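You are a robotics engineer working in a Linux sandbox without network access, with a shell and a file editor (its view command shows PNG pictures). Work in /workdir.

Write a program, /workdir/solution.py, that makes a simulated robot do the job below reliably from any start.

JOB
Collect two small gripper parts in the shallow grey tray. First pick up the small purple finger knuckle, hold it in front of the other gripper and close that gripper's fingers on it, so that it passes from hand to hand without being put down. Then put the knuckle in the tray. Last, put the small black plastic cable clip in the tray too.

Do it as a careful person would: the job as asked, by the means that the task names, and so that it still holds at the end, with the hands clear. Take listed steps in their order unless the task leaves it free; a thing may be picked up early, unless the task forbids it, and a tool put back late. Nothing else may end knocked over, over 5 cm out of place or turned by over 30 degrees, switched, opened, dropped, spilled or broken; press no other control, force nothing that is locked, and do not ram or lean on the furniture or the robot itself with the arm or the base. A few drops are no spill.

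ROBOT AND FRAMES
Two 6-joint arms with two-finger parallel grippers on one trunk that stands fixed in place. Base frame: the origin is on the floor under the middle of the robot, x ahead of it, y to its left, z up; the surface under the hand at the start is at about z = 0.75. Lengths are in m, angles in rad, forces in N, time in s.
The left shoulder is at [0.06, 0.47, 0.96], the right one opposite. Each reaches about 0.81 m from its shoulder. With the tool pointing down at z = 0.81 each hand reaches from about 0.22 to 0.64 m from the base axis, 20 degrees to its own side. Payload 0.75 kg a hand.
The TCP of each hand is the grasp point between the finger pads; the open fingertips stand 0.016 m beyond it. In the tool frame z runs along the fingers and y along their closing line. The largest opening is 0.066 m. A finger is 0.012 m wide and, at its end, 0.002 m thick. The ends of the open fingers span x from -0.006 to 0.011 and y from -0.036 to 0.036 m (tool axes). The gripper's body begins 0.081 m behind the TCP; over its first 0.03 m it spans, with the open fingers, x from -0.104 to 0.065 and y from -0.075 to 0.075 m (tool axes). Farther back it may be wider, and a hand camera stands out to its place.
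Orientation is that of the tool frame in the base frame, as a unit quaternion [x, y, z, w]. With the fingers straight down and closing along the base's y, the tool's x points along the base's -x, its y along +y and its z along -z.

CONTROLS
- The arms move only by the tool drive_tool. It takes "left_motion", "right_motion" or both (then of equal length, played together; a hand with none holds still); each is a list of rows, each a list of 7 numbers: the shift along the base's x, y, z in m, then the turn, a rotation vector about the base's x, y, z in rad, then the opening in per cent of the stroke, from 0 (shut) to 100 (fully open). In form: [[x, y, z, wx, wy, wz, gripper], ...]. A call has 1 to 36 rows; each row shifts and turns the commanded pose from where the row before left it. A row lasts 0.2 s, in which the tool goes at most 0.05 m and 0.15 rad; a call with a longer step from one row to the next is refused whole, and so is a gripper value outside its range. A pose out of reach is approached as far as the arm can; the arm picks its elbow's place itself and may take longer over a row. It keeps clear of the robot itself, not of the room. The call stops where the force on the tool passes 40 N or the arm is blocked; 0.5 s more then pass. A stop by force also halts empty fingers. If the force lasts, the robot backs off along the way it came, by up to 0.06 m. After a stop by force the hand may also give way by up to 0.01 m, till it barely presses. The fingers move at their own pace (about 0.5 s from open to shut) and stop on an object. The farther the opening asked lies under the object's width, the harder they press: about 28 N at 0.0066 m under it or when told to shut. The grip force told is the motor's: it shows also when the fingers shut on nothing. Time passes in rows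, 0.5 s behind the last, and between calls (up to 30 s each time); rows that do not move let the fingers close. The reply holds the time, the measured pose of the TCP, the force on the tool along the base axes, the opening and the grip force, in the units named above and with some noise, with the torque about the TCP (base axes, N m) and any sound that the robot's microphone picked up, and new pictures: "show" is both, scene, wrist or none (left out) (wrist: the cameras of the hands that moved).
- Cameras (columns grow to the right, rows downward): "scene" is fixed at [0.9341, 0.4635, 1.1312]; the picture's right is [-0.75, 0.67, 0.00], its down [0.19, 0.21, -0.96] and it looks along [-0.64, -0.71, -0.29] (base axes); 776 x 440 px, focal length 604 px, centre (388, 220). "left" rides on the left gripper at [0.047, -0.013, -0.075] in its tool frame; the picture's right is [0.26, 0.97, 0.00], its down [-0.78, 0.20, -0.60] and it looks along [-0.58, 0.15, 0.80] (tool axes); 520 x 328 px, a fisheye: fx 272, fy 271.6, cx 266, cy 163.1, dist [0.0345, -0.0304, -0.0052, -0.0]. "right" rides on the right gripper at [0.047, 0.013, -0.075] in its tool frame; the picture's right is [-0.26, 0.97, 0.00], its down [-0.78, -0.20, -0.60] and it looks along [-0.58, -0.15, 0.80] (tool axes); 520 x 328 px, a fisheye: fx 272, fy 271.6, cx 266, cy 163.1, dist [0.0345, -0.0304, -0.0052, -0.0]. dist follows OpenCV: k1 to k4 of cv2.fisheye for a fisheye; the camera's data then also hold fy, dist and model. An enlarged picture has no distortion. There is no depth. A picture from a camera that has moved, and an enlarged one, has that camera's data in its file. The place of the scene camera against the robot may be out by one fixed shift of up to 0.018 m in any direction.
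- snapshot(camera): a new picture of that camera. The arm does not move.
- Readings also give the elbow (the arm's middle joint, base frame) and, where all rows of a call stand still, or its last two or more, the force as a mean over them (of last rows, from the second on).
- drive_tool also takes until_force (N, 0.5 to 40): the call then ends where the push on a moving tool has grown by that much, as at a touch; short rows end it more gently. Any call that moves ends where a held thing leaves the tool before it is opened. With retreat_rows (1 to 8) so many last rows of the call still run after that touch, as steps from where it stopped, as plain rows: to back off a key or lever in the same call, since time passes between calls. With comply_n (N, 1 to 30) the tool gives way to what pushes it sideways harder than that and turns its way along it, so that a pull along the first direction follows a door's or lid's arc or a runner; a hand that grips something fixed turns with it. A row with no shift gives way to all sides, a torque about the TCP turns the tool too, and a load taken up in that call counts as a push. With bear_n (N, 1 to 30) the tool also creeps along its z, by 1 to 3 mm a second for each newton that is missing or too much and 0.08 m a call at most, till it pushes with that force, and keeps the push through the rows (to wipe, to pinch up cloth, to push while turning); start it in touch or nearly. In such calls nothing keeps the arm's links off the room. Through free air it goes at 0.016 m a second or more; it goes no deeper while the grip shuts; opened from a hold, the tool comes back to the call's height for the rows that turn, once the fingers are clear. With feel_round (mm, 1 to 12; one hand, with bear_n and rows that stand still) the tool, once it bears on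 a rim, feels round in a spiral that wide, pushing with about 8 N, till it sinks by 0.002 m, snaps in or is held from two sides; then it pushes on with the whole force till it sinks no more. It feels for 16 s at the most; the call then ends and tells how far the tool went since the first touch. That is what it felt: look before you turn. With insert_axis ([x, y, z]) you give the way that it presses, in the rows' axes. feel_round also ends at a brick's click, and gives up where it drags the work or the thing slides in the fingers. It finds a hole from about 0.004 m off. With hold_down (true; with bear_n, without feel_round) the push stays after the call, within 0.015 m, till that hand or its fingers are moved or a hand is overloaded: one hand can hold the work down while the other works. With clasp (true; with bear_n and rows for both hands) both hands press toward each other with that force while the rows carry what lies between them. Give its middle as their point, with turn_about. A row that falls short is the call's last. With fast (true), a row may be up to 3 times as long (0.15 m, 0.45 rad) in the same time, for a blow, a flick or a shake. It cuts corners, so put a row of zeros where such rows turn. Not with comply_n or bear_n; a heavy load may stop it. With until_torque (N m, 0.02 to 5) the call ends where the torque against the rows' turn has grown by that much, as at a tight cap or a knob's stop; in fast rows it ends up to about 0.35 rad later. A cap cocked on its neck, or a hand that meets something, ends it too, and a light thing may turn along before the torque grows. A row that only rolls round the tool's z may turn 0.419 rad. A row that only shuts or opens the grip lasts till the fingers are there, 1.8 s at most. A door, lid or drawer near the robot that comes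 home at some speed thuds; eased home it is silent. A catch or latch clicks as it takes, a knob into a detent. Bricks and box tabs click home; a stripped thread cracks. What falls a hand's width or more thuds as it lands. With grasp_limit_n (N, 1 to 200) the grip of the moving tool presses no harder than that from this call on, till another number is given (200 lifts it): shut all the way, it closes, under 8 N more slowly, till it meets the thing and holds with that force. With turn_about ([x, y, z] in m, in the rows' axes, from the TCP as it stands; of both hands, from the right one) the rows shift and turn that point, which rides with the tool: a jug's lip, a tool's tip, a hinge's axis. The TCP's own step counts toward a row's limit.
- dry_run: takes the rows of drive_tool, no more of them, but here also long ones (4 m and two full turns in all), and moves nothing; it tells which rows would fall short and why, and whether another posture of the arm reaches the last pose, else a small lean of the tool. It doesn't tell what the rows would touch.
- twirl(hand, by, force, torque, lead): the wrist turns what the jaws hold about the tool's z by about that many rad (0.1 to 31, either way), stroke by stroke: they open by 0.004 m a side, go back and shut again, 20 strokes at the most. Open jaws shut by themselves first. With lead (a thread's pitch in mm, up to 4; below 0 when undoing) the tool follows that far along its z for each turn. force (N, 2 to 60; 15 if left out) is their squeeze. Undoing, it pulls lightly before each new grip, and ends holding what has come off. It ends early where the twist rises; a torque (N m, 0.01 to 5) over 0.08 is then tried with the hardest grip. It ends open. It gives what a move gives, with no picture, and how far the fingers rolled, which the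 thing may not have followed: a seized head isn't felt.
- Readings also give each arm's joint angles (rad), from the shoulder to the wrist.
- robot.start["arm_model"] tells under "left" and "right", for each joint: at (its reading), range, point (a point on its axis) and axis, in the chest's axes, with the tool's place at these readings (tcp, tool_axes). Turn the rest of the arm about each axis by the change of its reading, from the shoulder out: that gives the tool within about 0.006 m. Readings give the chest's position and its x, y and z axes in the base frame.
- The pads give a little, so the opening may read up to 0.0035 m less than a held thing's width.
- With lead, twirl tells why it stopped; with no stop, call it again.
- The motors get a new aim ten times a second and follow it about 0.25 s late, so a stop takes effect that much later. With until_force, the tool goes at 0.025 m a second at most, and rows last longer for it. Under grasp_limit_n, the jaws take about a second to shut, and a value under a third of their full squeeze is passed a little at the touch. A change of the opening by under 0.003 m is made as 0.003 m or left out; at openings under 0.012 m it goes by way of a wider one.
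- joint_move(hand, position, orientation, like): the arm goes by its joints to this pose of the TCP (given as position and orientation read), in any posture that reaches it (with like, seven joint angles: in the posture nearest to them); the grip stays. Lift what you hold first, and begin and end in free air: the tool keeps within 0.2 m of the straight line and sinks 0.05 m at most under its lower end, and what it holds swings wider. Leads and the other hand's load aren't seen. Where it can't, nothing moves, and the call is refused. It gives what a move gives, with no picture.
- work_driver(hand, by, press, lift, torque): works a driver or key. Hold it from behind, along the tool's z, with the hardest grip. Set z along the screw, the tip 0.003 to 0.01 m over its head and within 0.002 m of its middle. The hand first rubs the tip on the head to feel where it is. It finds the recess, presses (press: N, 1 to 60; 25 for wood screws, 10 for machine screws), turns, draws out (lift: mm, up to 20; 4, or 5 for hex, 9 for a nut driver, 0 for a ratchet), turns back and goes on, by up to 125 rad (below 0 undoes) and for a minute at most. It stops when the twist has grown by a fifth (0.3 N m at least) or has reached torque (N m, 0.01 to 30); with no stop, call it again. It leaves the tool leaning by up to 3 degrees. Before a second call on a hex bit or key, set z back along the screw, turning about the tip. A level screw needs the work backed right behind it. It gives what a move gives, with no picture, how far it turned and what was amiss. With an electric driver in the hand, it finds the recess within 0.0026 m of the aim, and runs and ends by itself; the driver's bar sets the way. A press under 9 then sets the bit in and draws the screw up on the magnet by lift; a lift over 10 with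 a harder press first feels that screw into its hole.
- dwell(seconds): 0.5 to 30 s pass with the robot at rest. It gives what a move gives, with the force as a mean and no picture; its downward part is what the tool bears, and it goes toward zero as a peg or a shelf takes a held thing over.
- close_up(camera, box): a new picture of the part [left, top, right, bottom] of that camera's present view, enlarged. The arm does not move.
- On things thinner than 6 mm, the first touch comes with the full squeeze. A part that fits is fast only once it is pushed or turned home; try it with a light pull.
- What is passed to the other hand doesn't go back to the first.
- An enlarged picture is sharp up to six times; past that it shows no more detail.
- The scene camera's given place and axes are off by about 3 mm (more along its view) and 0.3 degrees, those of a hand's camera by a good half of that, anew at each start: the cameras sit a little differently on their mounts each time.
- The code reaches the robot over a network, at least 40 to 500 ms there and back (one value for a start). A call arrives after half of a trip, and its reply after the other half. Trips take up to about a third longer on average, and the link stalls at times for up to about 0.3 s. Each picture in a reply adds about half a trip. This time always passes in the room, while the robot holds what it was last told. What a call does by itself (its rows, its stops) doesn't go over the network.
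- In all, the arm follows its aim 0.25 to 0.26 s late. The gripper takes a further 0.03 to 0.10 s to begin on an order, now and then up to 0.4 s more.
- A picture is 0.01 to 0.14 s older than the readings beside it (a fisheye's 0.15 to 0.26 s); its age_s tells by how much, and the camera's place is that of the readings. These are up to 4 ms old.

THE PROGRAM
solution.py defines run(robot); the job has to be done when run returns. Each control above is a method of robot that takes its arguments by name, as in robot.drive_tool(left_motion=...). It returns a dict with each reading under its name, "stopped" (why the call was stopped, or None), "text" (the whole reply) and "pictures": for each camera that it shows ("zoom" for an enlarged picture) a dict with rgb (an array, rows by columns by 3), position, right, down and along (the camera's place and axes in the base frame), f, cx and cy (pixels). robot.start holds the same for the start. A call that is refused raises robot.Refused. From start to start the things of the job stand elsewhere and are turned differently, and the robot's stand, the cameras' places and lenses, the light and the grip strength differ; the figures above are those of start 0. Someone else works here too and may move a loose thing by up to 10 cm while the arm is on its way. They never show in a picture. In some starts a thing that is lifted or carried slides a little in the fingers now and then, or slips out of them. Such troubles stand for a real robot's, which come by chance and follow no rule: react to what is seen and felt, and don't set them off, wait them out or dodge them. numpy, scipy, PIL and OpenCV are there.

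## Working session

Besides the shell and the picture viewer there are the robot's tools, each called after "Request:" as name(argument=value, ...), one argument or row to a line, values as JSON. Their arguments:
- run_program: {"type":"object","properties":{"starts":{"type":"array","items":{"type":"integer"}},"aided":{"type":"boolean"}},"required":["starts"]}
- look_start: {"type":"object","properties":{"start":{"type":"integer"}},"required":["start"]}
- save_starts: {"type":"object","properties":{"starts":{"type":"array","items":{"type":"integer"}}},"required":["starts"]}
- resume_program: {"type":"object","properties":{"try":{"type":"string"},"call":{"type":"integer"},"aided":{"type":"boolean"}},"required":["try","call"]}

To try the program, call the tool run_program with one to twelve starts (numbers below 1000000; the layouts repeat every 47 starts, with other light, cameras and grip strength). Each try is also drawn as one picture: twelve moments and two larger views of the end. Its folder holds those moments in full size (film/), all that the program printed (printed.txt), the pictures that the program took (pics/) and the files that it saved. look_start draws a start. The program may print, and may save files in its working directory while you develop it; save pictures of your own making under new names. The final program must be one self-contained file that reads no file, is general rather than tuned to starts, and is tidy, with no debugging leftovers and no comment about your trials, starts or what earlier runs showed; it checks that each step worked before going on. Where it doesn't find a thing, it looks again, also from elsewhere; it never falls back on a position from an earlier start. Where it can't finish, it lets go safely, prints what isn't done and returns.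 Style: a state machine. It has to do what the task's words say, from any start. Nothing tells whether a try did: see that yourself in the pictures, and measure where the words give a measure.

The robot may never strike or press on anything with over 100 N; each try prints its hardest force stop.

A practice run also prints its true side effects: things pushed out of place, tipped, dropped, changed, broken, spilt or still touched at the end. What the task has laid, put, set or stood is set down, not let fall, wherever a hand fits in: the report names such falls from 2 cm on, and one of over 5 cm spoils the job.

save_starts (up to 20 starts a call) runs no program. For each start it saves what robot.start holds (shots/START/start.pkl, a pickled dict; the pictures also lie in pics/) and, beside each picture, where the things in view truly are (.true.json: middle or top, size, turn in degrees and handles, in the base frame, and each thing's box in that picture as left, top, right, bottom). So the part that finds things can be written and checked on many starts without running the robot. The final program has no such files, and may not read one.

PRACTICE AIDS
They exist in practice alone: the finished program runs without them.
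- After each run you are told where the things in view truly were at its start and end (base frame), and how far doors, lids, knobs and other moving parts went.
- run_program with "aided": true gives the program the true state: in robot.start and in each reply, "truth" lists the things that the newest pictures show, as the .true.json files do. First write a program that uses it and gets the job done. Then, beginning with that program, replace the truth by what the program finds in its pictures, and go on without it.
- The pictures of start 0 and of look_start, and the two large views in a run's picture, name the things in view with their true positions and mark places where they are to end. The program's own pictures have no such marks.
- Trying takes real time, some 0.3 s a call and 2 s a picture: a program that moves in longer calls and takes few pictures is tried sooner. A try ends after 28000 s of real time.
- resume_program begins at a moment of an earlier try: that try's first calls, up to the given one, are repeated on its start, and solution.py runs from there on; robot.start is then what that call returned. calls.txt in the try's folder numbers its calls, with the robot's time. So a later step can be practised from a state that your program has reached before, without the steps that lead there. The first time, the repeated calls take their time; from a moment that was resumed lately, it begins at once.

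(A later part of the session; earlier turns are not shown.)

```bash
cd /workdir; ls -la . dev view runs | head -120; cat dev/common.py; cat dev/base1.py
```

```text
.:
total 40
drwxr-xr-x  8 agent agent 4096 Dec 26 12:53 .
drwxr-xr-x 22 root  root  4096 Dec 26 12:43 ..
drwxr-xr-x  2 agent agent 4096 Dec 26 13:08 dev
drwxr-xr-x  2 agent agent 4096 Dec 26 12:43 pics
drwxr-xr-x  7 agent agent 4096 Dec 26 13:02 runs
drwxr-xr-x 62 agent agent 4096 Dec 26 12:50 shots
-rw-r--r--  1 agent agent 4934 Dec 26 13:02 solution.py
drwxr-xr-x  3 agent agent 4096 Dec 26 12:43 start0
drwxr-xr-x  2 agent agent 4096 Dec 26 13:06 view

dev:
total 36
drwxr-xr-x 2 agent agent 4096 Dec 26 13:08 .
drwxr-xr-x 8 agent agent 4096 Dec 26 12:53 ..
-rw-r--r-- 1 agent agent 2477 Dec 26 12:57 base0.py
-rw-r--r-- 1 agent agent 3162 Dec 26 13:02 base1.py
-rw-r--r-- 1 agent agent 2195 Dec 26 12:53 common.py
-rw-r--r-- 1 agent agent 3409 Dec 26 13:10 fing.py
-rw-r--r-- 1 agent agent 2501 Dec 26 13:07 shape.py
-rw-r--r-- 1 agent agent 4332 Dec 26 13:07 vis0.py

runs:
total 28
drwxr-xr-x 7 agent agent 4096 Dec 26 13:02 .
drwxr-xr-x 8 agent agent 4096 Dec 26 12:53 ..
drwxr-xr-x 4 agent agent 4096 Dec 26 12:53 004_start1
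drwxr-xr-x 4 agent agent 4096 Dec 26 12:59 005_start1
drwxr-xr-x 4 agent agent 4096 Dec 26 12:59 005_start2
drwxr-xr-x 4 agent agent 4096 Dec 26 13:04 006_start31
drwxr-xr-x 4 agent agent 4096 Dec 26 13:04 006_start6

view:
total 13048
drwxr-xr-x 2 agent agent    4096 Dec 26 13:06 .
drwxr-xr-x 8 agent agent    4096 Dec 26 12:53 ..
-rw-r--r-- 1 agent agent 1024582 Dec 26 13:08 clip.png
-rw-r--r-- 1 agent agent 1135537 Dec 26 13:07 knuckle.png
-rw-r--r-- 1 agent agent 2694902 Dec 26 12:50 scenes0.png
-rw-r--r-- 1 agent agent 2872872 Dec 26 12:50 scenes1.png
-rw-r--r-- 1 agent agent  711461 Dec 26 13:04 w.png
-rw-r--r-- 1 agent agent 3607011 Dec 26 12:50 wrists.png
-rw-r--r-- 1 agent agent 1291682 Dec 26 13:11 z.png
import pickle, json, numpy as np, cv2
def load(s):
    d=pickle.load(open(f'/workdir/shots/{s}/start.pkl','rb'));d.update(d['pictures']);return d
def truth(s):
    T={}
    for c in ('scene','left','right'):
        for t in json.load(open(f'/workdir/shots/{s}/pics/000_{c}.true.json'))['things']:
            T.setdefault(t['name'],dict(t,boxes={}))['boxes'][c]=t.get('box')
    return T
def save(name,rgb): cv2.imwrite('/workdir/view/'+name,np.ascontiguousarray(rgb[...,::-1]))
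def cam_R(p): 
    R=np.array([p['right'],p['down'],p['along']],float).T
    u,_,vt=np.linalg.svd(R); return u@vt
def unproj(p,uv):
    uv=np.atleast_2d(np.array(uv,float))
    x=(uv[:,0]-p['cx'])/p['f']; y=(uv[:,1]-p['cy'])/p.get('fy',p['f'])
    if p.get('model')=='fisheye':
        rd=np.hypot(x,y); th=rd.copy(); k=p['dist']
        for _ in range(8): th=rd/(1+k[0]*th**2+k[1]*th**4+k[2]*th**6+k[3]*th**8)
        s=np.sin(th)/np.maximum(rd,1e-9); d=np.c_[x*s,y*s,np.cos(th)]
    else:
        d=np.c_[x,y,np.ones_like(x)]; d/=np.linalg.norm(d,axis=1)[:,None]
    return d@cam_R(p).T
def proj(p,X):
    c=(np.atleast_2d(X)-np.array(p['position']))@cam_R(p)
    if p.get('model')=='fisheye':
        r=np.hypot(c[:,0],c[:,1]); th=np.arctan2(r,c[:,2]);k=p['dist']
        s=th*(1+k[0]*th**2+k[1]*th**4+k[2]*th**6+k[3]*th**8)/np.maximum(r,1e-9)
    else: s=1/c[:,2]
    return np.c_[p['cx']+p['f']*c[:,0]*s,p['cy']+p.get('fy',p['f'])*c[:,1]*s]
def hit(p,uv,z):
    d=unproj(p,uv); o=np.array(p['position']); return o+d*((z-o[2])/d[:,2])[:,None]
def sheet(name,ims,cols,scale=1.0,labels=None):
    ims=[np.repeat(i[...,None],3,2) if i.ndim==2 else i for i in ims]
    if scale!=1: ims=[cv2.resize(i,None,fx=scale,fy=scale,interpolation=cv2.INTER_AREA if scale<1 else cv2.INTER_CUBIC) for i in ims]
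    h=max(i.shape[0] for i in ims); w=max(i.shape[1] for i in ims); rows=-(-len(ims)//cols)
    W=np.zeros((h*rows,w*cols,3),np.uint8)
    for i,z in enumerate(ims):
        W[i//cols*h:i//cols*h+z.shape[0],i%cols*w:i%cols*w+z.shape[1]]=z
        if labels: cv2.putText(W,str(labels[i]),(i%cols*w+3,i//cols*h+14),0,0.45,(0,255,255),1)
    save(name,W)
def gamma(im,g=0.6): return (255*(im/255.)**g).astype(np.uint8)
import numpy as np, pickle, cv2
from scipy.spatial.transform import Rotation as Rot
UPPER, BEND, FORE, HAND = float(np.hypot(0.0595, 0.3)), float(np.arctan2(0.0595, 0.3)), 0.3, 0.1998
SH={'left':np.array([.06,.47,.96]),'right':np.array([.06,-.47,.96])}
BAND=np.array([.0025,.015,.007,.004,.005,.003])
def rz(a): c,s=np.cos(a),np.sin(a); return np.array([[c,-s,0],[s,c,0],[0,0,1.]])
def ry(a): c,s=np.cos(a),np.sin(a); return np.array([[c,0,s],[0,1.,0],[-s,0,c]])
def rx(a): c,s=np.cos(a),np.sin(a); return np.array([[1.,0,0],[0,c,-s],[0,s,c]])
def fk(h,q):
    A=rz(q[0]); F=A@ry(q[1]+q[2]); R=F@rz(q[3])@ry(q[4])@rz(q[5])
    return SH[h]+UPPER*(A@ry(q[1]+BEND))[:,2]+FORE*F[:,2]+HAND*R[:,2],R
def ik(h,p,R):
    w=p-HAND*R[:,2]-SH[h]; d=np.linalg.norm(w)
    c=(d*d-UPPER**2-FORE**2)/(2*UPPER*FORE)
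    if abs(c)>1: return None
    e=np.arccos(c); a=np.arctan2(w[1],w[0])
    up=np.arctan2(np.hypot(w[0],w[1]),w[2])-np.arctan2(FORE*np.sin(e),UPPER+FORE*np.cos(e))
    M=(rz(a)@ry(up+e)).T@R
    return np.array([a,up-BEND,e+BEND,np.arctan2(M[1,2],M[0,2]),np.arccos(np.clip(M[2,2],-1,1)),np.arctan2(M[2,1],-M[2,0])])
def pose(r,h): return np.array(r[h+'_position']),Rot.from_quat(r[h+'_orientation']).as_matrix()
DOWN=np.diag([-1.,1,-1])
def cam_R(p):
    R=np.array([p['right'],p['down'],p['along']],float).T
    u,_,vt=np.linalg.svd(R); return u@vt
def proj(p,X):
    c=(np.atleast_2d(X)-np.array(p['position']))@cam_R(p)
    if p.get('model')=='fisheye':
        r=np.hypot(c[:,0],c[:,1]); th=np.arctan2(r,c[:,2]);k=p['dist']
        s=th*(1+k[0]*th**2+k[1]*th**4+k[2]*th**6+k[3]*th**8)/np.maximum(r,1e-9)
    else: s=1/c[:,2]
    return np.c_[p['cx']+p['f']*c[:,0]*s,p['cy']+p.get('fy',p['f'])*c[:,1]*s]
class Rig:
    def __init__(s,robot):
        s.robot=robot; s.r=robot.start; s.g={h:100 for h in SH}; s.log=[]
    def play(s,h,Q,tag='',**kw):
        P=[fk(h,q) for q in Q]
        rows=[[*map(float,b[0]-a[0]),*map(float,Rot.from_matrix(b[1]@a[1].T).as_rotvec()),s.g[h]] for a,b in zip(P,P[1:])]
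        for i in range(0,len(rows),36):
            s.r=s.robot.drive_tool(**{h+'_motion':rows[i:i+36]},**kw)
            if s.r['stopped']: print('STOP',tag,s.r['stopped'])
    def move(s,h,p,R,tag='',iters=4,tol=.001):
        qt=ik(h,p,R)
        for it in range(iters):
            pm,Rm=pose(s.r,h); q=ik(h,pm,Rm); d=qt-q
            if it and np.linalg.norm(p-pm)<tol: break
            n=max(1,int(np.ceil(np.abs(d).sum()/0.12)),int(np.ceil(np.linalg.norm(p-pm)/0.025)))
            lead=BAND*np.clip(d/.001,-1,1)
            s.play(h,[q]+[q+d*i/n+lead for i in range(1,n+1)]+[qt+lead]*2+[qt],tag)
            s.log.append(('mv',(h,tag,it,q,qt,p),s.r))
    def grip(s,h,g,n=3,**kw):
        s.g[h]=g; s.r=s.robot.drive_tool(**{h+'_motion':[[0]*6+[g]]*n},**kw); s.log.append(('grip',h,s.r))
    def snap(s,tag,cam):
        r=s.robot.snapshot(camera=cam); s.log.append((tag,s.r,r)); return r['pictures'][cam]
    def zoom(s,tag,cam,box):
        r=s.robot.close_up(camera=cam,box=[int(x) for x in box]); s.log.append((tag,s.r,r)); return r['pictures']['zoom']
    def dump(s): pickle.dump([('start',None,s.robot.start)]+s.log,open('log.pkl','wb'))
```

```bash
cd /workdir; cat dev/vis0.py; cat dev/fing.py; cat dev/shape.py
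```

```text
from common import *
from scipy.spatial.transform import Rotation as Rot
from scipy.ndimage import map_coordinates, gaussian_filter1d
exec(open('/workdir/dev/base1.py').read())
def slab(outline,z0,z1,bevel=0.):
    o=np.asarray(outline,float); c=o.mean(0); 
    inner=c+(o-c)*(1-bevel/np.abs(o-c).max(0))
    rings=[(inner,z0),(o,z0+bevel),(o,z1-bevel),(inner,z1)] if bevel else [(o,z0),(o,z1)]
    return np.vstack([np.c_[a,np.full(len(a),z)] for a,z in rings])
def rrect(cx,hx,hy,r,n=8):
    return np.vstack([np.c_[cx+sx*(hx-r)+r*np.cos(a),sy*(hy-r)+r*np.sin(a)] for k,(sx,sy) in enumerate(((1,1),(-1,1),(-1,-1),(1,-1))) for a in [np.linspace(k,k+1,n)*np.pi/2]])
def knuckle(r=7,r2=7,a=9,w=5,h=6,s=3,x0=0,b=.6):
    P=[slab(rrect(-a,r,r,r),-h,h,b),slab(rrect((x0-a)/2,(x0+a)/2,w,0,1),-h,h,b)]
    for z0,z1 in ((-h,-s),(s,h)): P+=[slab(rrect(a,r2,r2,r2),z0,z1,b),slab(rrect(0,a,w,0,1),z0,z1,b)]
    return [p/1000 for p in P]
def clip(l=13,w=6,t=2,rc=3,xc=4,zc=4.5,r=4.5,w2=6,b=.3):
    tube=slab(rrect(xc,r,r,r),-w2,w2,b)[:,[0,2,1]]+[0,0,zc]
    return [(p-[0,0,4.5])/1000 for p in (slab(rrect(0,l,w,rc),0,t,b),tube)]
def outline(rgb,mask,n=240):
    c=max(cv2.findContours(mask.astype(np.uint8),cv2.RETR_EXTERNAL,cv2.CHAIN_APPROX_NONE)[0],key=len)[:,0].astype(float)
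    c=gaussian_filter1d(c,2,axis=0,mode='wrap'); t=np.roll(c,-2,0)-np.roll(c,2,0)
    nrm=np.c_[-t[:,1],t[:,0]]/np.maximum(np.linalg.norm(t,axis=1),1e-6)[:,None]
    k=np.linspace(0,len(c),min(n,len(c)),endpoint=False).astype(int); c,nrm=c[k],nrm[k]
    s=np.arange(-5,5.1,.5); pts=c[:,None]+s[None,:,None]*nrm[:,None]
    im=cv2.GaussianBlur(rgb.astype(np.float32),(0,0),.8)
    prof=np.stack([map_coordinates(im[...,i],[pts[...,1],pts[...,0]],order=1,mode='nearest') for i in range(3)],-1)
    g=np.sum(np.diff(prof,axis=1)**2,-1); g=np.maximum(g-.4*g.max(1,keepdims=True),0)+1e-9
    off=(g*(s[1:]+s[:-1])/2).sum(1)/g.sum(1)
    return c+off[:,None]*nrm+0.5
def gaps(pieces,o,rays,p,R,jac=True):
    z=rays.mean(0); z/=np.linalg.norm(z); x=np.cross(z,[.36,.48,.8]); x/=np.linalg.norm(x); V=np.array([x,np.cross(z,x),z])
    d=rays@V.T; uv=d[:,:2]/d[:,2:]
    best=np.full(len(uv),np.inf); N=np.zeros((len(uv),2)); X=np.zeros((len(uv),3))
    for P in pieces:
        W=(P@R.T+p-o)@V.T; w=W[:,:2]/W[:,2:]
        i=cv2.convexHull((w*1000).astype(np.float32),returnPoints=False)[:,0]; j=np.roll(i,-1)
        e=w[j]-w[i]; L=np.maximum(np.linalg.norm(e,axis=1),1e-12); n=np.c_[e[:,1],-e[:,0]]/L[:,None]
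        D=uv@n.T-(n*w[i]).sum(1); D[:,L<1e-6]=-9; k=D.argmax(1); dist=D[np.arange(len(uv)),k]
        m=dist<best; k=k[m]; best[m]=dist[m]; N[m]=n[k]
        t=np.clip(((uv[m]-w[i[k]])*e[k]).sum(1)/L[k]**2,0,1)[:,None]; X[m]=W[i[k]]*(1-t)+W[j[k]]*t
    G=np.c_[N,-(N*X[:,:2]).sum(1)/X[:,2]]/X[:,2:]@V
    return best,-np.c_[G,np.cross(X@V+o-p,G)]
def fit(pieces,o,rays,p,R,sig_rot=.06,sig=.0015,iters=25):
    R0=R
    for it in range(iters):
        r,J=gaps(pieces,o,rays,p,R); s=sig*max(1,12*.7**it)
        w=1/(1+(r/s)**2)**1.5/(s*3)**2
        H=J.T@(J*w[:,None]); b=-J.T@(r*w)
        Pm=np.diag(np.r_[np.zeros(3),1/np.array([sig_rot,sig_rot,1.])**2])
        b-=Pm@np.r_[0,0,0,Rot.from_matrix(R@R0.T).as_rotvec()]
        d=np.linalg.solve(H+Pm+np.diag([1e4]*3+[10]*3),b)
        p=p+d[:3]; R=Rot.from_rotvec(d[3:]).as_matrix()@R
    r,_=gaps(pieces,o,rays,p,R)
    return p,R,r
def biggest(m):
    n,l,st,_=cv2.connectedComponentsWithStats(m.astype(np.uint8)); return l==1+st[1:,4].argmax()
def mask_of(name,rgb):
    f=cv2.GaussianBlur(rgb.astype(np.float32),(0,0),1.2); R,G,B=f[...,0],f[...,1],f[...,2]
    if name=='knuckle': return biggest(((R+B)/2-G)/(G+20)>.06)
    m=(R<.55*np.median(R))&(R-B<.22*np.median(R-B)); n,l,st,c=cv2.connectedComponentsWithStats(m.astype(np.uint8))
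    ok=[i for i in range(1,n) if st[i,4]>1500 and st[i,0]>0 and st[i,1]>0 and st[i,0]+st[i,2]<m.shape[1] and st[i,1]+st[i,3]<m.shape[0]]
    return l==min(ok,key=lambda i:np.linalg.norm(c[i]-np.array(m.shape[::-1])/2))
def draw(pic,pieces,p,R,pts=None):
    im=gamma(pic['rgb'],.7).copy()
    for P in pieces:
        u=proj(pic,P@R.T+p)-.5; cv2.polylines(im,[cv2.convexHull(np.round(u*16).astype(np.int32))],True,(0,255,0),1,cv2.LINE_AA,4)
    if pts is not None:
        for u in pts: cv2.circle(im,tuple(np.round(u-.5).astype(int)),1,(255,0,0),-1)
    return im
from vis0 import *
from scipy.optimize import least_squares
np.set_printoptions(precision=2,suppress=True,linewidth=200)
def fingers(gap,x0=-3,x1=7,s0=.3,s1=.3,t0=2,st=.36,lean=.05,zt=16,H=28):
    out=[]
    for sg in (1,-1):
        out.append(np.array([[x,sg*(gap/2+y),zt-h] for h in (0,H) for x in (x0-s0*h,x1+s1*h) for y in (lean*h,t0+st*h)])/1000)
    return out
x0=np.array([-3,7,.3,.3,2,.36,.05,16.])
V=[]
def add(pic,r,h,key,gap):
    p,R=pose(r,h); rgb=pic['rgb']; f=cv2.GaussianBlur(rgb.astype(np.float32),(0,0),.7)
    m=f[...,0]<.45*np.percentile(f[...,0],80)
    rays=[]
    for P in fingers(gap):
        tip=P[:4].mean(0); u=proj(pic,R@tip+p)[0]; n,l=cv2.connectedComponents(m.astype(np.uint8))
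        ui=proj(pic,R@(P[:4].mean(0)*.75+P[4:].mean(0)*.25)+p)[0].astype(int)
        k=l[ui[1],ui[0]]
        if not k: return
        pts=outline(rgb,l==k,100000); pts=pts[np.linalg.norm(pts-u,axis=1)<pic['f']*.13]; rays.append(unproj(pic,pts[::max(1,len(pts)//50)])@R)
    V.append(dict(key=key,gap=gap,rays=np.vstack(rays),o=R.T@(pic['position']-p),pic=pic,p=p,R=R,sig=.3/272))
for s in range(0,60,2):
    d=load(s)
    for h in SH: add(d[h],d,h,(s,h),66)
log=pickle.load(open('/workdir/runs/004_start1/log.pkl','rb'))
for t,r in log:
    if t in('down','half'): add(r['pictures']['left'],r,'left','r4',66 if t=='down' else 33)
keys=list(dict.fromkeys(v['key'] for v in V)); off={k:np.zeros(3) for k in keys}
def res(v,x,o): return gaps(fingers(v['gap'],*x),v['o'],v['rays'],o/1000,np.eye(3))[0]/v['sig']
x=x0.copy()
for rnd,sc in enumerate((10,5,2,1,1,1)):
    for k in keys:
        off[k]=least_squares(lambda o:np.concatenate([res(v,x,o) for v in V if v['key']==k]+[o/1.5]),off[k]+1e-3,loss='cauchy',f_scale=sc,diff_step=None,jac='3-point').x
    def fun(y):
        return np.concatenate([res(v,y[:8],off[v['key']]+y[8:]*([1,1,1] if v['key']=='r4' or v['key'][1]=='left' else [1,-1,1]))*(4 if v['key']=='r4' else 1) for v in V])
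    O=np.array([off[k]*([1,1,1] if k=='r4' or k[1]=='left' else [1,-1,1]) for k in keys]); mean=O.mean(0)
    x[0]+=mean[0];x[1]+=mean[0];x[7]+=mean[2]
    for k in keys: off[k]=off[k]-[mean[0],0,mean[2]]
    y=least_squares(lambda y:fun(np.r_[y,0,0,0]),x,loss='cauchy',f_scale=sc,x_scale=[1,1,.05,.05,1,.05,.05,1],jac=lambda y:np.array([(fun(np.r_[y+e*.002,0,0,0])-f0)/.002 for f0 in [fun(np.r_[y,0,0,0])] for e in np.eye(8)]).T,max_nfev=10).x
    x=y; print(x,'mean',mean,'sd',O.std(0),'med',np.median(abs(fun(np.r_[x,0,0,0]))))
for h in SH: print(h,np.mean([off[k] for k in keys if k[1]==h],0))
print(off['r4'])
ims=[]
for v in V[:4]+V[-2:]:
    pic=dict(v['pic']); k=3
    pic['rgb']=cv2.resize(pic['rgb'],None,fx=k,fy=k,interpolation=cv2.INTER_CUBIC)
    for a in ('f','fy','cx','cy'): pic[a]*=k
    ims.append(draw(pic,fingers(v['gap'],*x),v['p']+v['R']@off[v['key']]/1000,v['R'])[200:620,380:1200])
sheet('z.png',ims,2,.8)
O=np.array([off[k]*([1,1,1] if k=='r4' or k[1]=='left' else [1,-1,1]) for k in keys])
print('median',np.median(O,0),'mad',1.48*np.median(abs(O-np.median(O,0)),0)); print(np.sort(O[:,2]))
for h in SH: print(h,np.median([off[k] for k in keys if k[1]==h],0))
# free gap offset on run 4
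vs=[v for v in V if v['key']=='r4']
f=lambda y:np.concatenate([gaps(fingers(v['gap']+y[3],*x),v['o'],v['rays'],y[:3]/1000,np.eye(3))[0]/v['sig'] for v in vs])
print(least_squares(f,np.r_[off['r4'],.1],loss='cauchy',jac='3-point',diff_step=.01).x)
from vis0 import *
from scipy.optimize import least_squares
import time
np.set_printoptions(precision=2,suppress=True,linewidth=200)
for name,full,make,x0 in (('knuckle','small purple finger knuckle',knuckle,[7,7,9,5,6,3,0,.6]),('clip','black cable clip',clip,[13,6,2.9,3.5,5,5,4.5,6,.5])):
    V=[]
    for run in ('006_start6','006_start31'):
        log=pickle.load(open(f'/workdir/runs/{run}/log.pkl','rb'))
        T={t['name']:t for t in log[0][2]['truth']}[full]
        for t,a,r in log:
            if t in('zoom_'+name,'scene_'+name):
                pic=r['pictures']['zoom']
                try: m=mask_of(name,pic['rgb'])
                except Exception as e: print('nomask',t); continue
                pts=outline(pic['rgb'],m); rays=unproj(pic,pts); o=np.array(pic['position'])
                d=rays.mean(0); p=o+d/np.linalg.norm(d)*np.linalg.norm(o-T['centre'])
                sig=1/pic['f']
                res=[fit(make(*x0),o,rays,p,rz(np.radians(T['yaw']+k)),sig=sig*1.5,sig_rot=.06 if t[0]=='z' else .01) for k in (0,180)]
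                k=int(np.argmin([np.mean(np.minimum(abs(x[2]),5*sig)) for x in res]))
                V.append(dict(t=t,k=k,pic=pic,pts=pts,rays=rays,o=o,p=res[k][0],R=res[k][1],T=T,sig=sig,a=a))
    def fun(x):
        x=x.copy(); x[0]=x0[0] if name=='clip' else x[0]; P=make(*x[:len(x0)]); out=[]
        for i,v in enumerate(V):
            d=x[len(x0)+6*i:len(x0)+6*i+6]
            out.append(gaps(P,v['o'],v['rays'],v['p']+d[:3]/1000,Rot.from_rotvec(d[3:]/50).as_matrix()@v['R'])[0]/v['sig'])
        out.append([100*((2*x[2]+x[0]+x[1]-32) if name=='knuckle' else x[0]-13)]); out.append((x[:len(x0)]-x0)*.3)
        return np.concatenate(out)
    x=np.r_[x0,np.zeros(6*len(V))].astype(float)
    s=least_squares(fun,x,loss='cauchy',diff_step=None,x_scale=1,max_nfev=25,jac=lambda x:np.array([(fun(x+e*.01)-f0)/.01 for f0 in [fun(x)] for e in np.eye(len(x))]).T)
    print(name,s.x[:len(x0)]); P=make(*s.x[:len(x0)]); ims=[]
    for v in V:
        t0=time.time(); p,R,r=fit(P,v['o'],v['rays'],v['p'],rz(np.radians(v['T']['yaw']+180*v['k'])),sig=v['sig'],sig_rot=.06 if v['t'][0]=='z' else .01)
        print(v['t'],v['k'],'dp',(p-v['T']['centre'])*1000,'dR',np.degrees(Rot.from_matrix(R@rz(np.radians(v['T']['yaw']+180*v['k'])).T).as_rotvec()),'res px %.2f'%np.median(abs(r)/v['sig']),'%.2fs'%(time.time()-t0))
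        if v['t'][0]=='z': ims.append(draw(v['pic'],P,p,R,v['pts'])[60:460,60:460])
    sheet(name+".png",ims[2:5]+ims[7:8]+ims[10:],3)
```

View /workdir/start0/pics/000_scene.png

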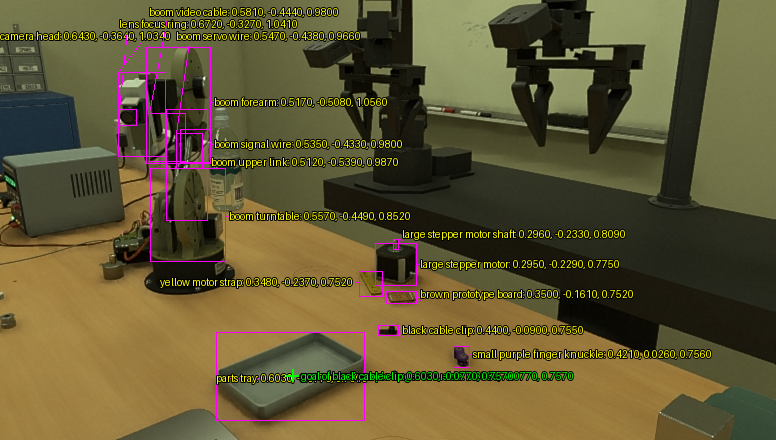

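View /workdir/start0/pics/000_left.png

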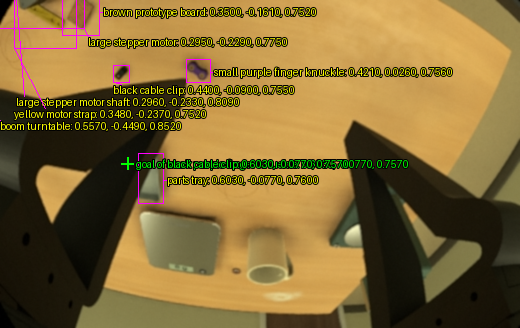

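View /workdir/start0/pics/000_right.png

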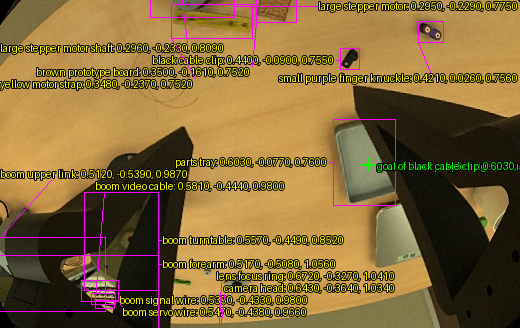

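View /workdir/view/knuckle.png

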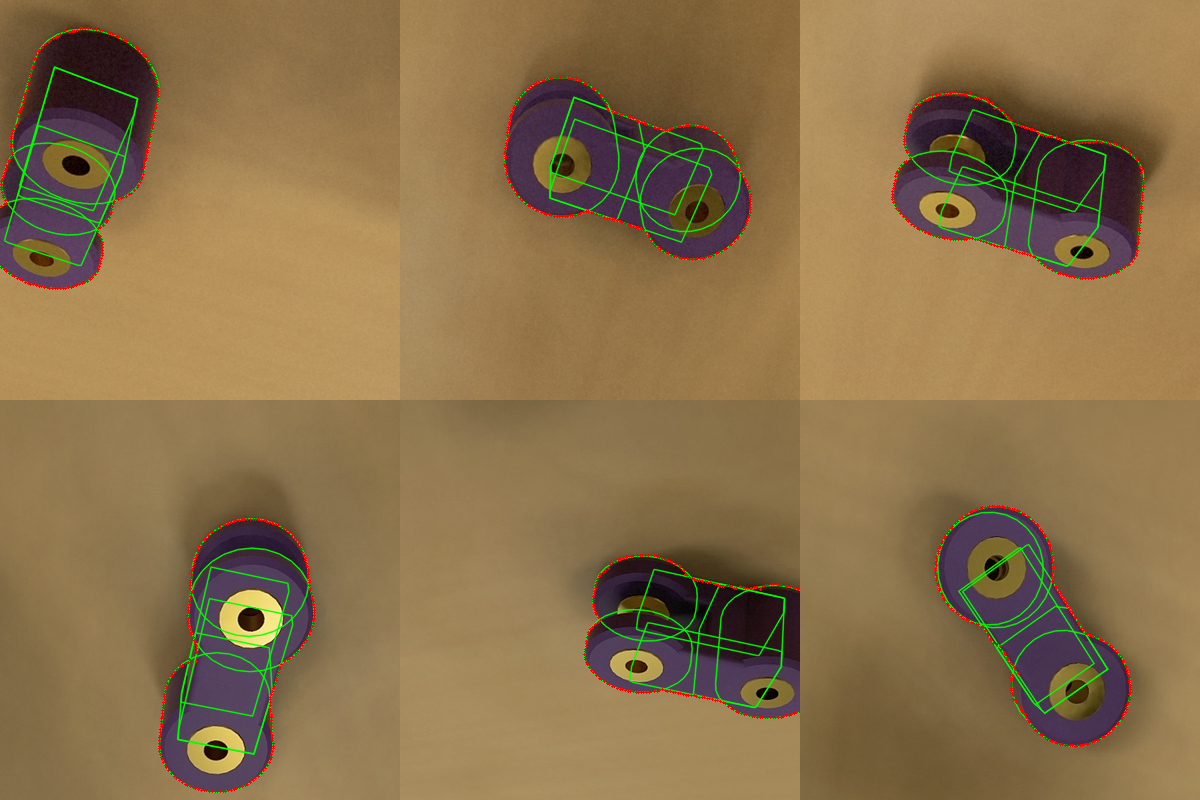

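View /workdir/view/clip.png

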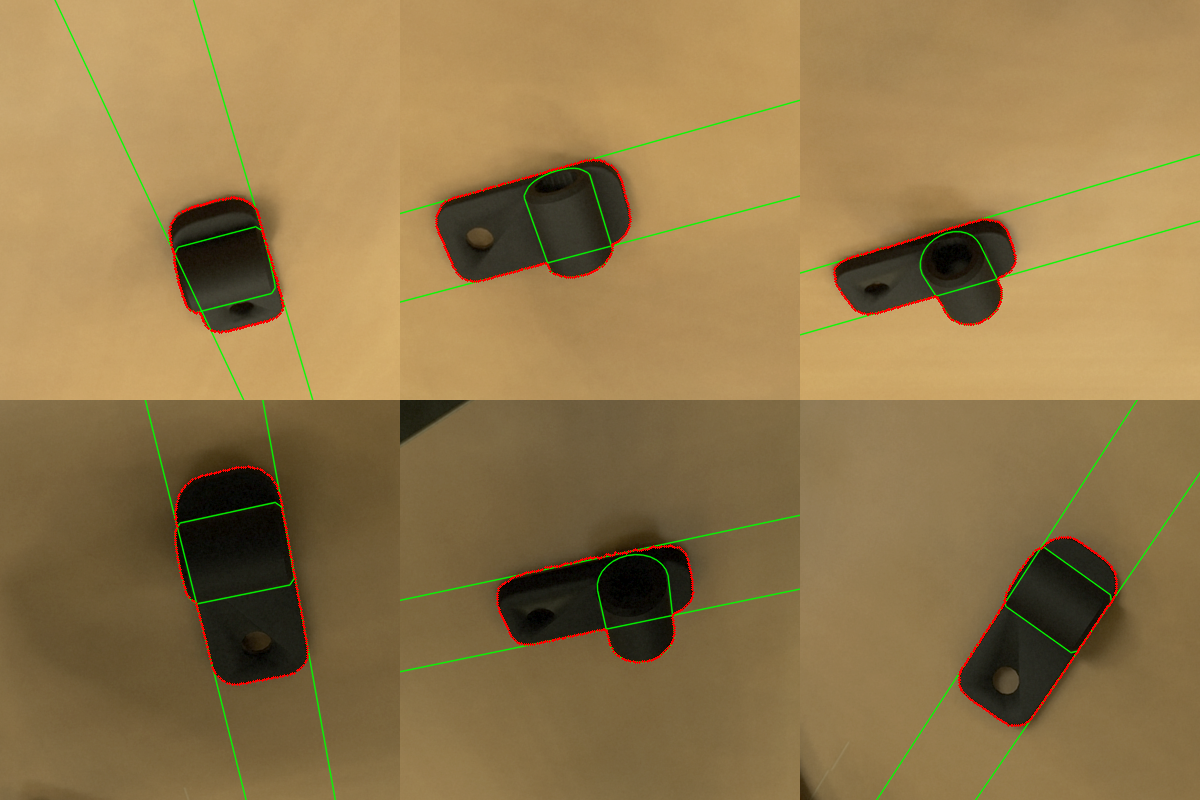

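```bash
cd /workdir; cat solution.py | tail -45; cat shots/0/pics/000_scene.true.json | head -120; ls runs/006_start6 runs/006_start6/film; cat runs/006_start6/calls.txt | head -30
```

```text
            pm,Rm=pose(s.r,h); q=ik(h,pm,Rm); d=qt-q
            if it and np.linalg.norm(p-pm)<tol: break
            n=max(1,int(np.ceil(np.abs(d).sum()/0.12)),int(np.ceil(np.linalg.norm(p-pm)/0.025)))
            lead=BAND*np.clip(d/.001,-1,1)
            s.play(h,[q]+[q+d*i/n+lead for i in range(1,n+1)]+[qt+lead]*2+[qt],tag)
            s.log.append(('mv',(h,tag,it,q,qt,p),s.r))
    def grip(s,h,g,n=3,**kw):
        s.g[h]=g; s.r=s.robot.drive_tool(**{h+'_motion':[[0]*6+[g]]*n},**kw); s.log.append(('grip',h,s.r))
    def snap(s,tag,cam):
        r=s.robot.snapshot(camera=cam); s.log.append((tag,s.r,r)); return r['pictures'][cam]
    def zoom(s,tag,cam,box):
        r=s.robot.close_up(camera=cam,box=[int(x) for x in box]); s.log.append((tag,s.r,r)); return r['pictures']['zoom']
    def dump(s): pickle.dump([('start',None,s.robot.start)]+s.log,open('log.pkl','wb'))
def run(robot):
    g=Rig(robot); T={t['name']:t for t in robot.start['truth']}
    for h in SH:
        g.zoom('tips_'+h,h,[170,30,370,190] if h=='left' else [160,30,370,190])
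    def zat(tag,cam,uv,half,W=520,H=328):
        u=np.clip(uv[0],half,W-half);v=np.clip(uv[1],half,H-half)
        return g.zoom(tag,cam,[u-half,v-half,u+half,v+half])
    sc=robot.start['pictures']['scene']
    for h,n in (('left','small purple finger knuckle'),('right','black cable clip')):
        t=T[n]; c=np.array(t['centre']); yaw=np.radians((t['yaw']+90)%180-90); tag=n.split()[-1]
        p0,R0=pose(g.r,h)
        zat('scene_'+tag,'scene',proj(sc,c)[0],30,776,440)
        for dy,tilt,d in ((0,0,.06),(0,0,.025),(0,-.5,.035),(1.57 if yaw<0 else -1.57,0,.04),(1.57 if yaw<0 else -1.57,-.55,.04),(.8 if yaw<0 else -.8,.4,.04)):
            R=rz(yaw+dy)@ry(tilt)@DOWN; p=c-R[:,2]*d
            if ik(h,p,R) is None: continue
            g.move(h,p+[0,0,.03],R,'hover',iters=1)
            g.move(h,p,R,'near')
            pic=g.snap('snap_'+tag,h)
            zat('zoom_'+tag,h,proj(pic,c)[0],70)
            if dy==0 and tilt==0 and d<.03:
                for dp in ([.003,0,0],[0,.003,0],[0,0,.003],[-.002,-.002,0],[0,0,-.003]):
                    p=p+dp; g.move(h,p,R,'fine',tol=.0007)
            g.move(h,p+[0,0,.03],R,'up',iters=1)
        g.move(h,p0,R0,'home',iters=1)
    t=T['parts tray']; c=np.array(t['centre']); az=np.arctan2(c[1]+.47,c[0]-.06)
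    zat('scene_tray','scene',proj(sc,c)[0],100,776,440)
    for roll,tilt,d in ((0,-.55,.12),(0,-.55,.05),(2.6,-.55,.09)):
        R=rz(az)@ry(tilt)@DOWN@rz(roll); p=c-R[:,2]*d
        if ik('right',p,R) is None: continue
        g.move('right',p,R,'tray'); g.snap('snap_tray','right')
    g.snap('scene','scene')
    g.dump()
{"time_s": 0.0, "things": [{"name": "small purple finger knuckle", "centre": [0.421, 0.026, 0.756], "size": [0.032, 0.014, 0.012], "yaw": -121.0, "tilt": 0, "foot_top_z": [0.75, 0.762], "box": [453, 346, 469, 367]}, {"name": "parts tray", "centre": [0.603, -0.077, 0.76], "size": [0.15, 0.1, 0.02], "yaw": 2.0, "tilt": 0, "foot_top_z": [0.75, 0.77], "box": [216, 332, 364, 420]}, {"name": "black cable clip", "centre": [0.44, -0.09, 0.755], "size": [0.026, 0.012, 0.009], "yaw": 136.0, "tilt": 0, "foot_top_z": [0.75, 0.759], "box": [378, 325, 398, 335]}, {"name": "large stepper motor shaft", "centre": [0.296, -0.233, 0.809], "moves": "turns", "axis": [0.0, 0.0, 1.0], "pivot": [0.296, -0.233, 0.801], "now": 0.0, "shut_open": [0.0, 360.0], "box": [393, 239, 398, 249]}, {"name": "large stepper motor", "centre": [0.295, -0.229, 0.775], "size": [0.066, 0.057, 0.051], "yaw": 110.0, "tilt": 0, "foot_top_z": [0.75, 0.801], "box": [375, 243, 416, 285]}, {"name": "brown prototype board", "centre": [0.35, -0.161, 0.752], "size": [0.034, 0.04, 0.004], "yaw": 59.0, "tilt": 0, "foot_top_z": [0.75, 0.754], "box": [386, 291, 416, 303]}, {"name": "yellow motor strap", "centre": [0.348, -0.237, 0.752], "size": [0.094, 0.018, 0.004], "yaw": 63.0, "tilt": 0, "foot_top_z": [0.75, 0.754], "box": [359, 271, 382, 296]}, {"name": "boom signal wire", "centre": [0.535, -0.433, 0.98], "corners": [[0.514, -0.456, 0.995], [0.526, -0.492, 0.979], [0.584, -0.394, 0.964], [0.584, -0.394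, 0.964]], "top_z": 0.995, "box": [180, 129, 210, 162]}, {"name": "boom servo wire", "centre": [0.547, -0.438, 0.966], "corners": [[0.527, -0.494, 0.976], [0.527, -0.494, 0.976], [0.586, -0.395, 0.962], [0.586, -0.395, 0.962]], "top_z": 0.987, "box": [176, 133, 202, 168]}, {"name": "camera head", "centre": [0.643, -0.364, 1.034], "moves": "turns", "axis": [-0.77, 0.63, 0.0], "pivot": [0.631, -0.39, 1.06], "now": 0.0, "shut_open": [0.0, 40.0], "box": [118, 72, 165, 156]}, {"name": "lens focus ring", "centre": [0.672, -0.327, 1.041], "handles": [[0.672, -0.327, 1.041]], "moves": "turns", "axis": [0.62, 0.75, -0.24], "pivot": [0.663, -0.338, 1.045], "now": 0.0, "shut_open": [0.0, 120.0], "box": [119, 109, 136, 125]}, {"name": "boom video cable", "centre": [0.581, -0.444, 0.98], "corners": [[0.532, -0.495, 0.971], [0.532, -0.495, 0.971], [0.594, -0.39, 1.036], [0.594, -0.39, 1.036]], "top_z": 1.036, "box": [149, 113, 185, 161]}, {"name": "boom turntable", "centre": [0.557, -0.449, 0.852], "moves": "turns", "axis": [0.0, 0.0, 1.0], "pivot": [0.558, -0.458, 0.801], "now": -0.0, "shut_open": [0.0, 20.0], "box": [150, 168, 225, 261]}, {"name": "boom forearm", "centre": [0.517, -0.508, 1.056], "moves": "turns", "axis": [-0.77, 0.63, 0.0], "pivot": [0.498, -0.537, 1.056], "now": 0.0, "shut_open": [0.0, 25.0], "box": [146, 47, 210, 163]}, {"name": "boom upper link", "centre": [0.512, -0.539, 0.987], "moves": "turns", "axis": [-0.77, 0.63, 0.0], "pivot": [0.581, -0.435, 0.876], "now": -0.0, "shut_open": [0.0, 20.0], "box": [166, 109, 207, 220]}]}runs/006_start6:
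calls.txt
film
film.png
log.pkl
pics
printed.txt
solution.py

runs/006_start6/film:
00_0s.png
01_18s.png
02_35s.png
03_47s.png
04_66s.png
05_84s.png
06_107s.png
07_128s.png
08_153s.png
09_174s.png
10_218s.png
11_240s.png
1 0.1 s close_up
2 0.3 s close_up
3 0.5 s close_up
4 3.2 s drive_tool
5 4.9 s drive_tool
6 6.3 s drive_tool
7 7.8 s drive_tool
8 7.9 s snapshot
9 8.0 s close_up
10 9.7 s drive_tool
11 11.3 s drive_tool
12 13.1 s drive_tool
13 14.5 s drive_tool
14 16.0 s drive_tool
15 16.1 s snapshot
16 16.3 s close_up
17 17.8 s drive_tool
18 19.3 s drive_tool
19 20.8 s drive_tool
20 22.2 s drive_tool
21 23.6 s drive_tool
22 25.1 s drive_tool
23 26.5 s drive_tool
24 27.9 s drive_tool
25 29.3 s drive_tool
26 30.7 s drive_tool
27 32.1 s drive_tool
28 33.6 s drive_tool
29 35.0 s drive_tool
30 36.4 s drive_tool
```

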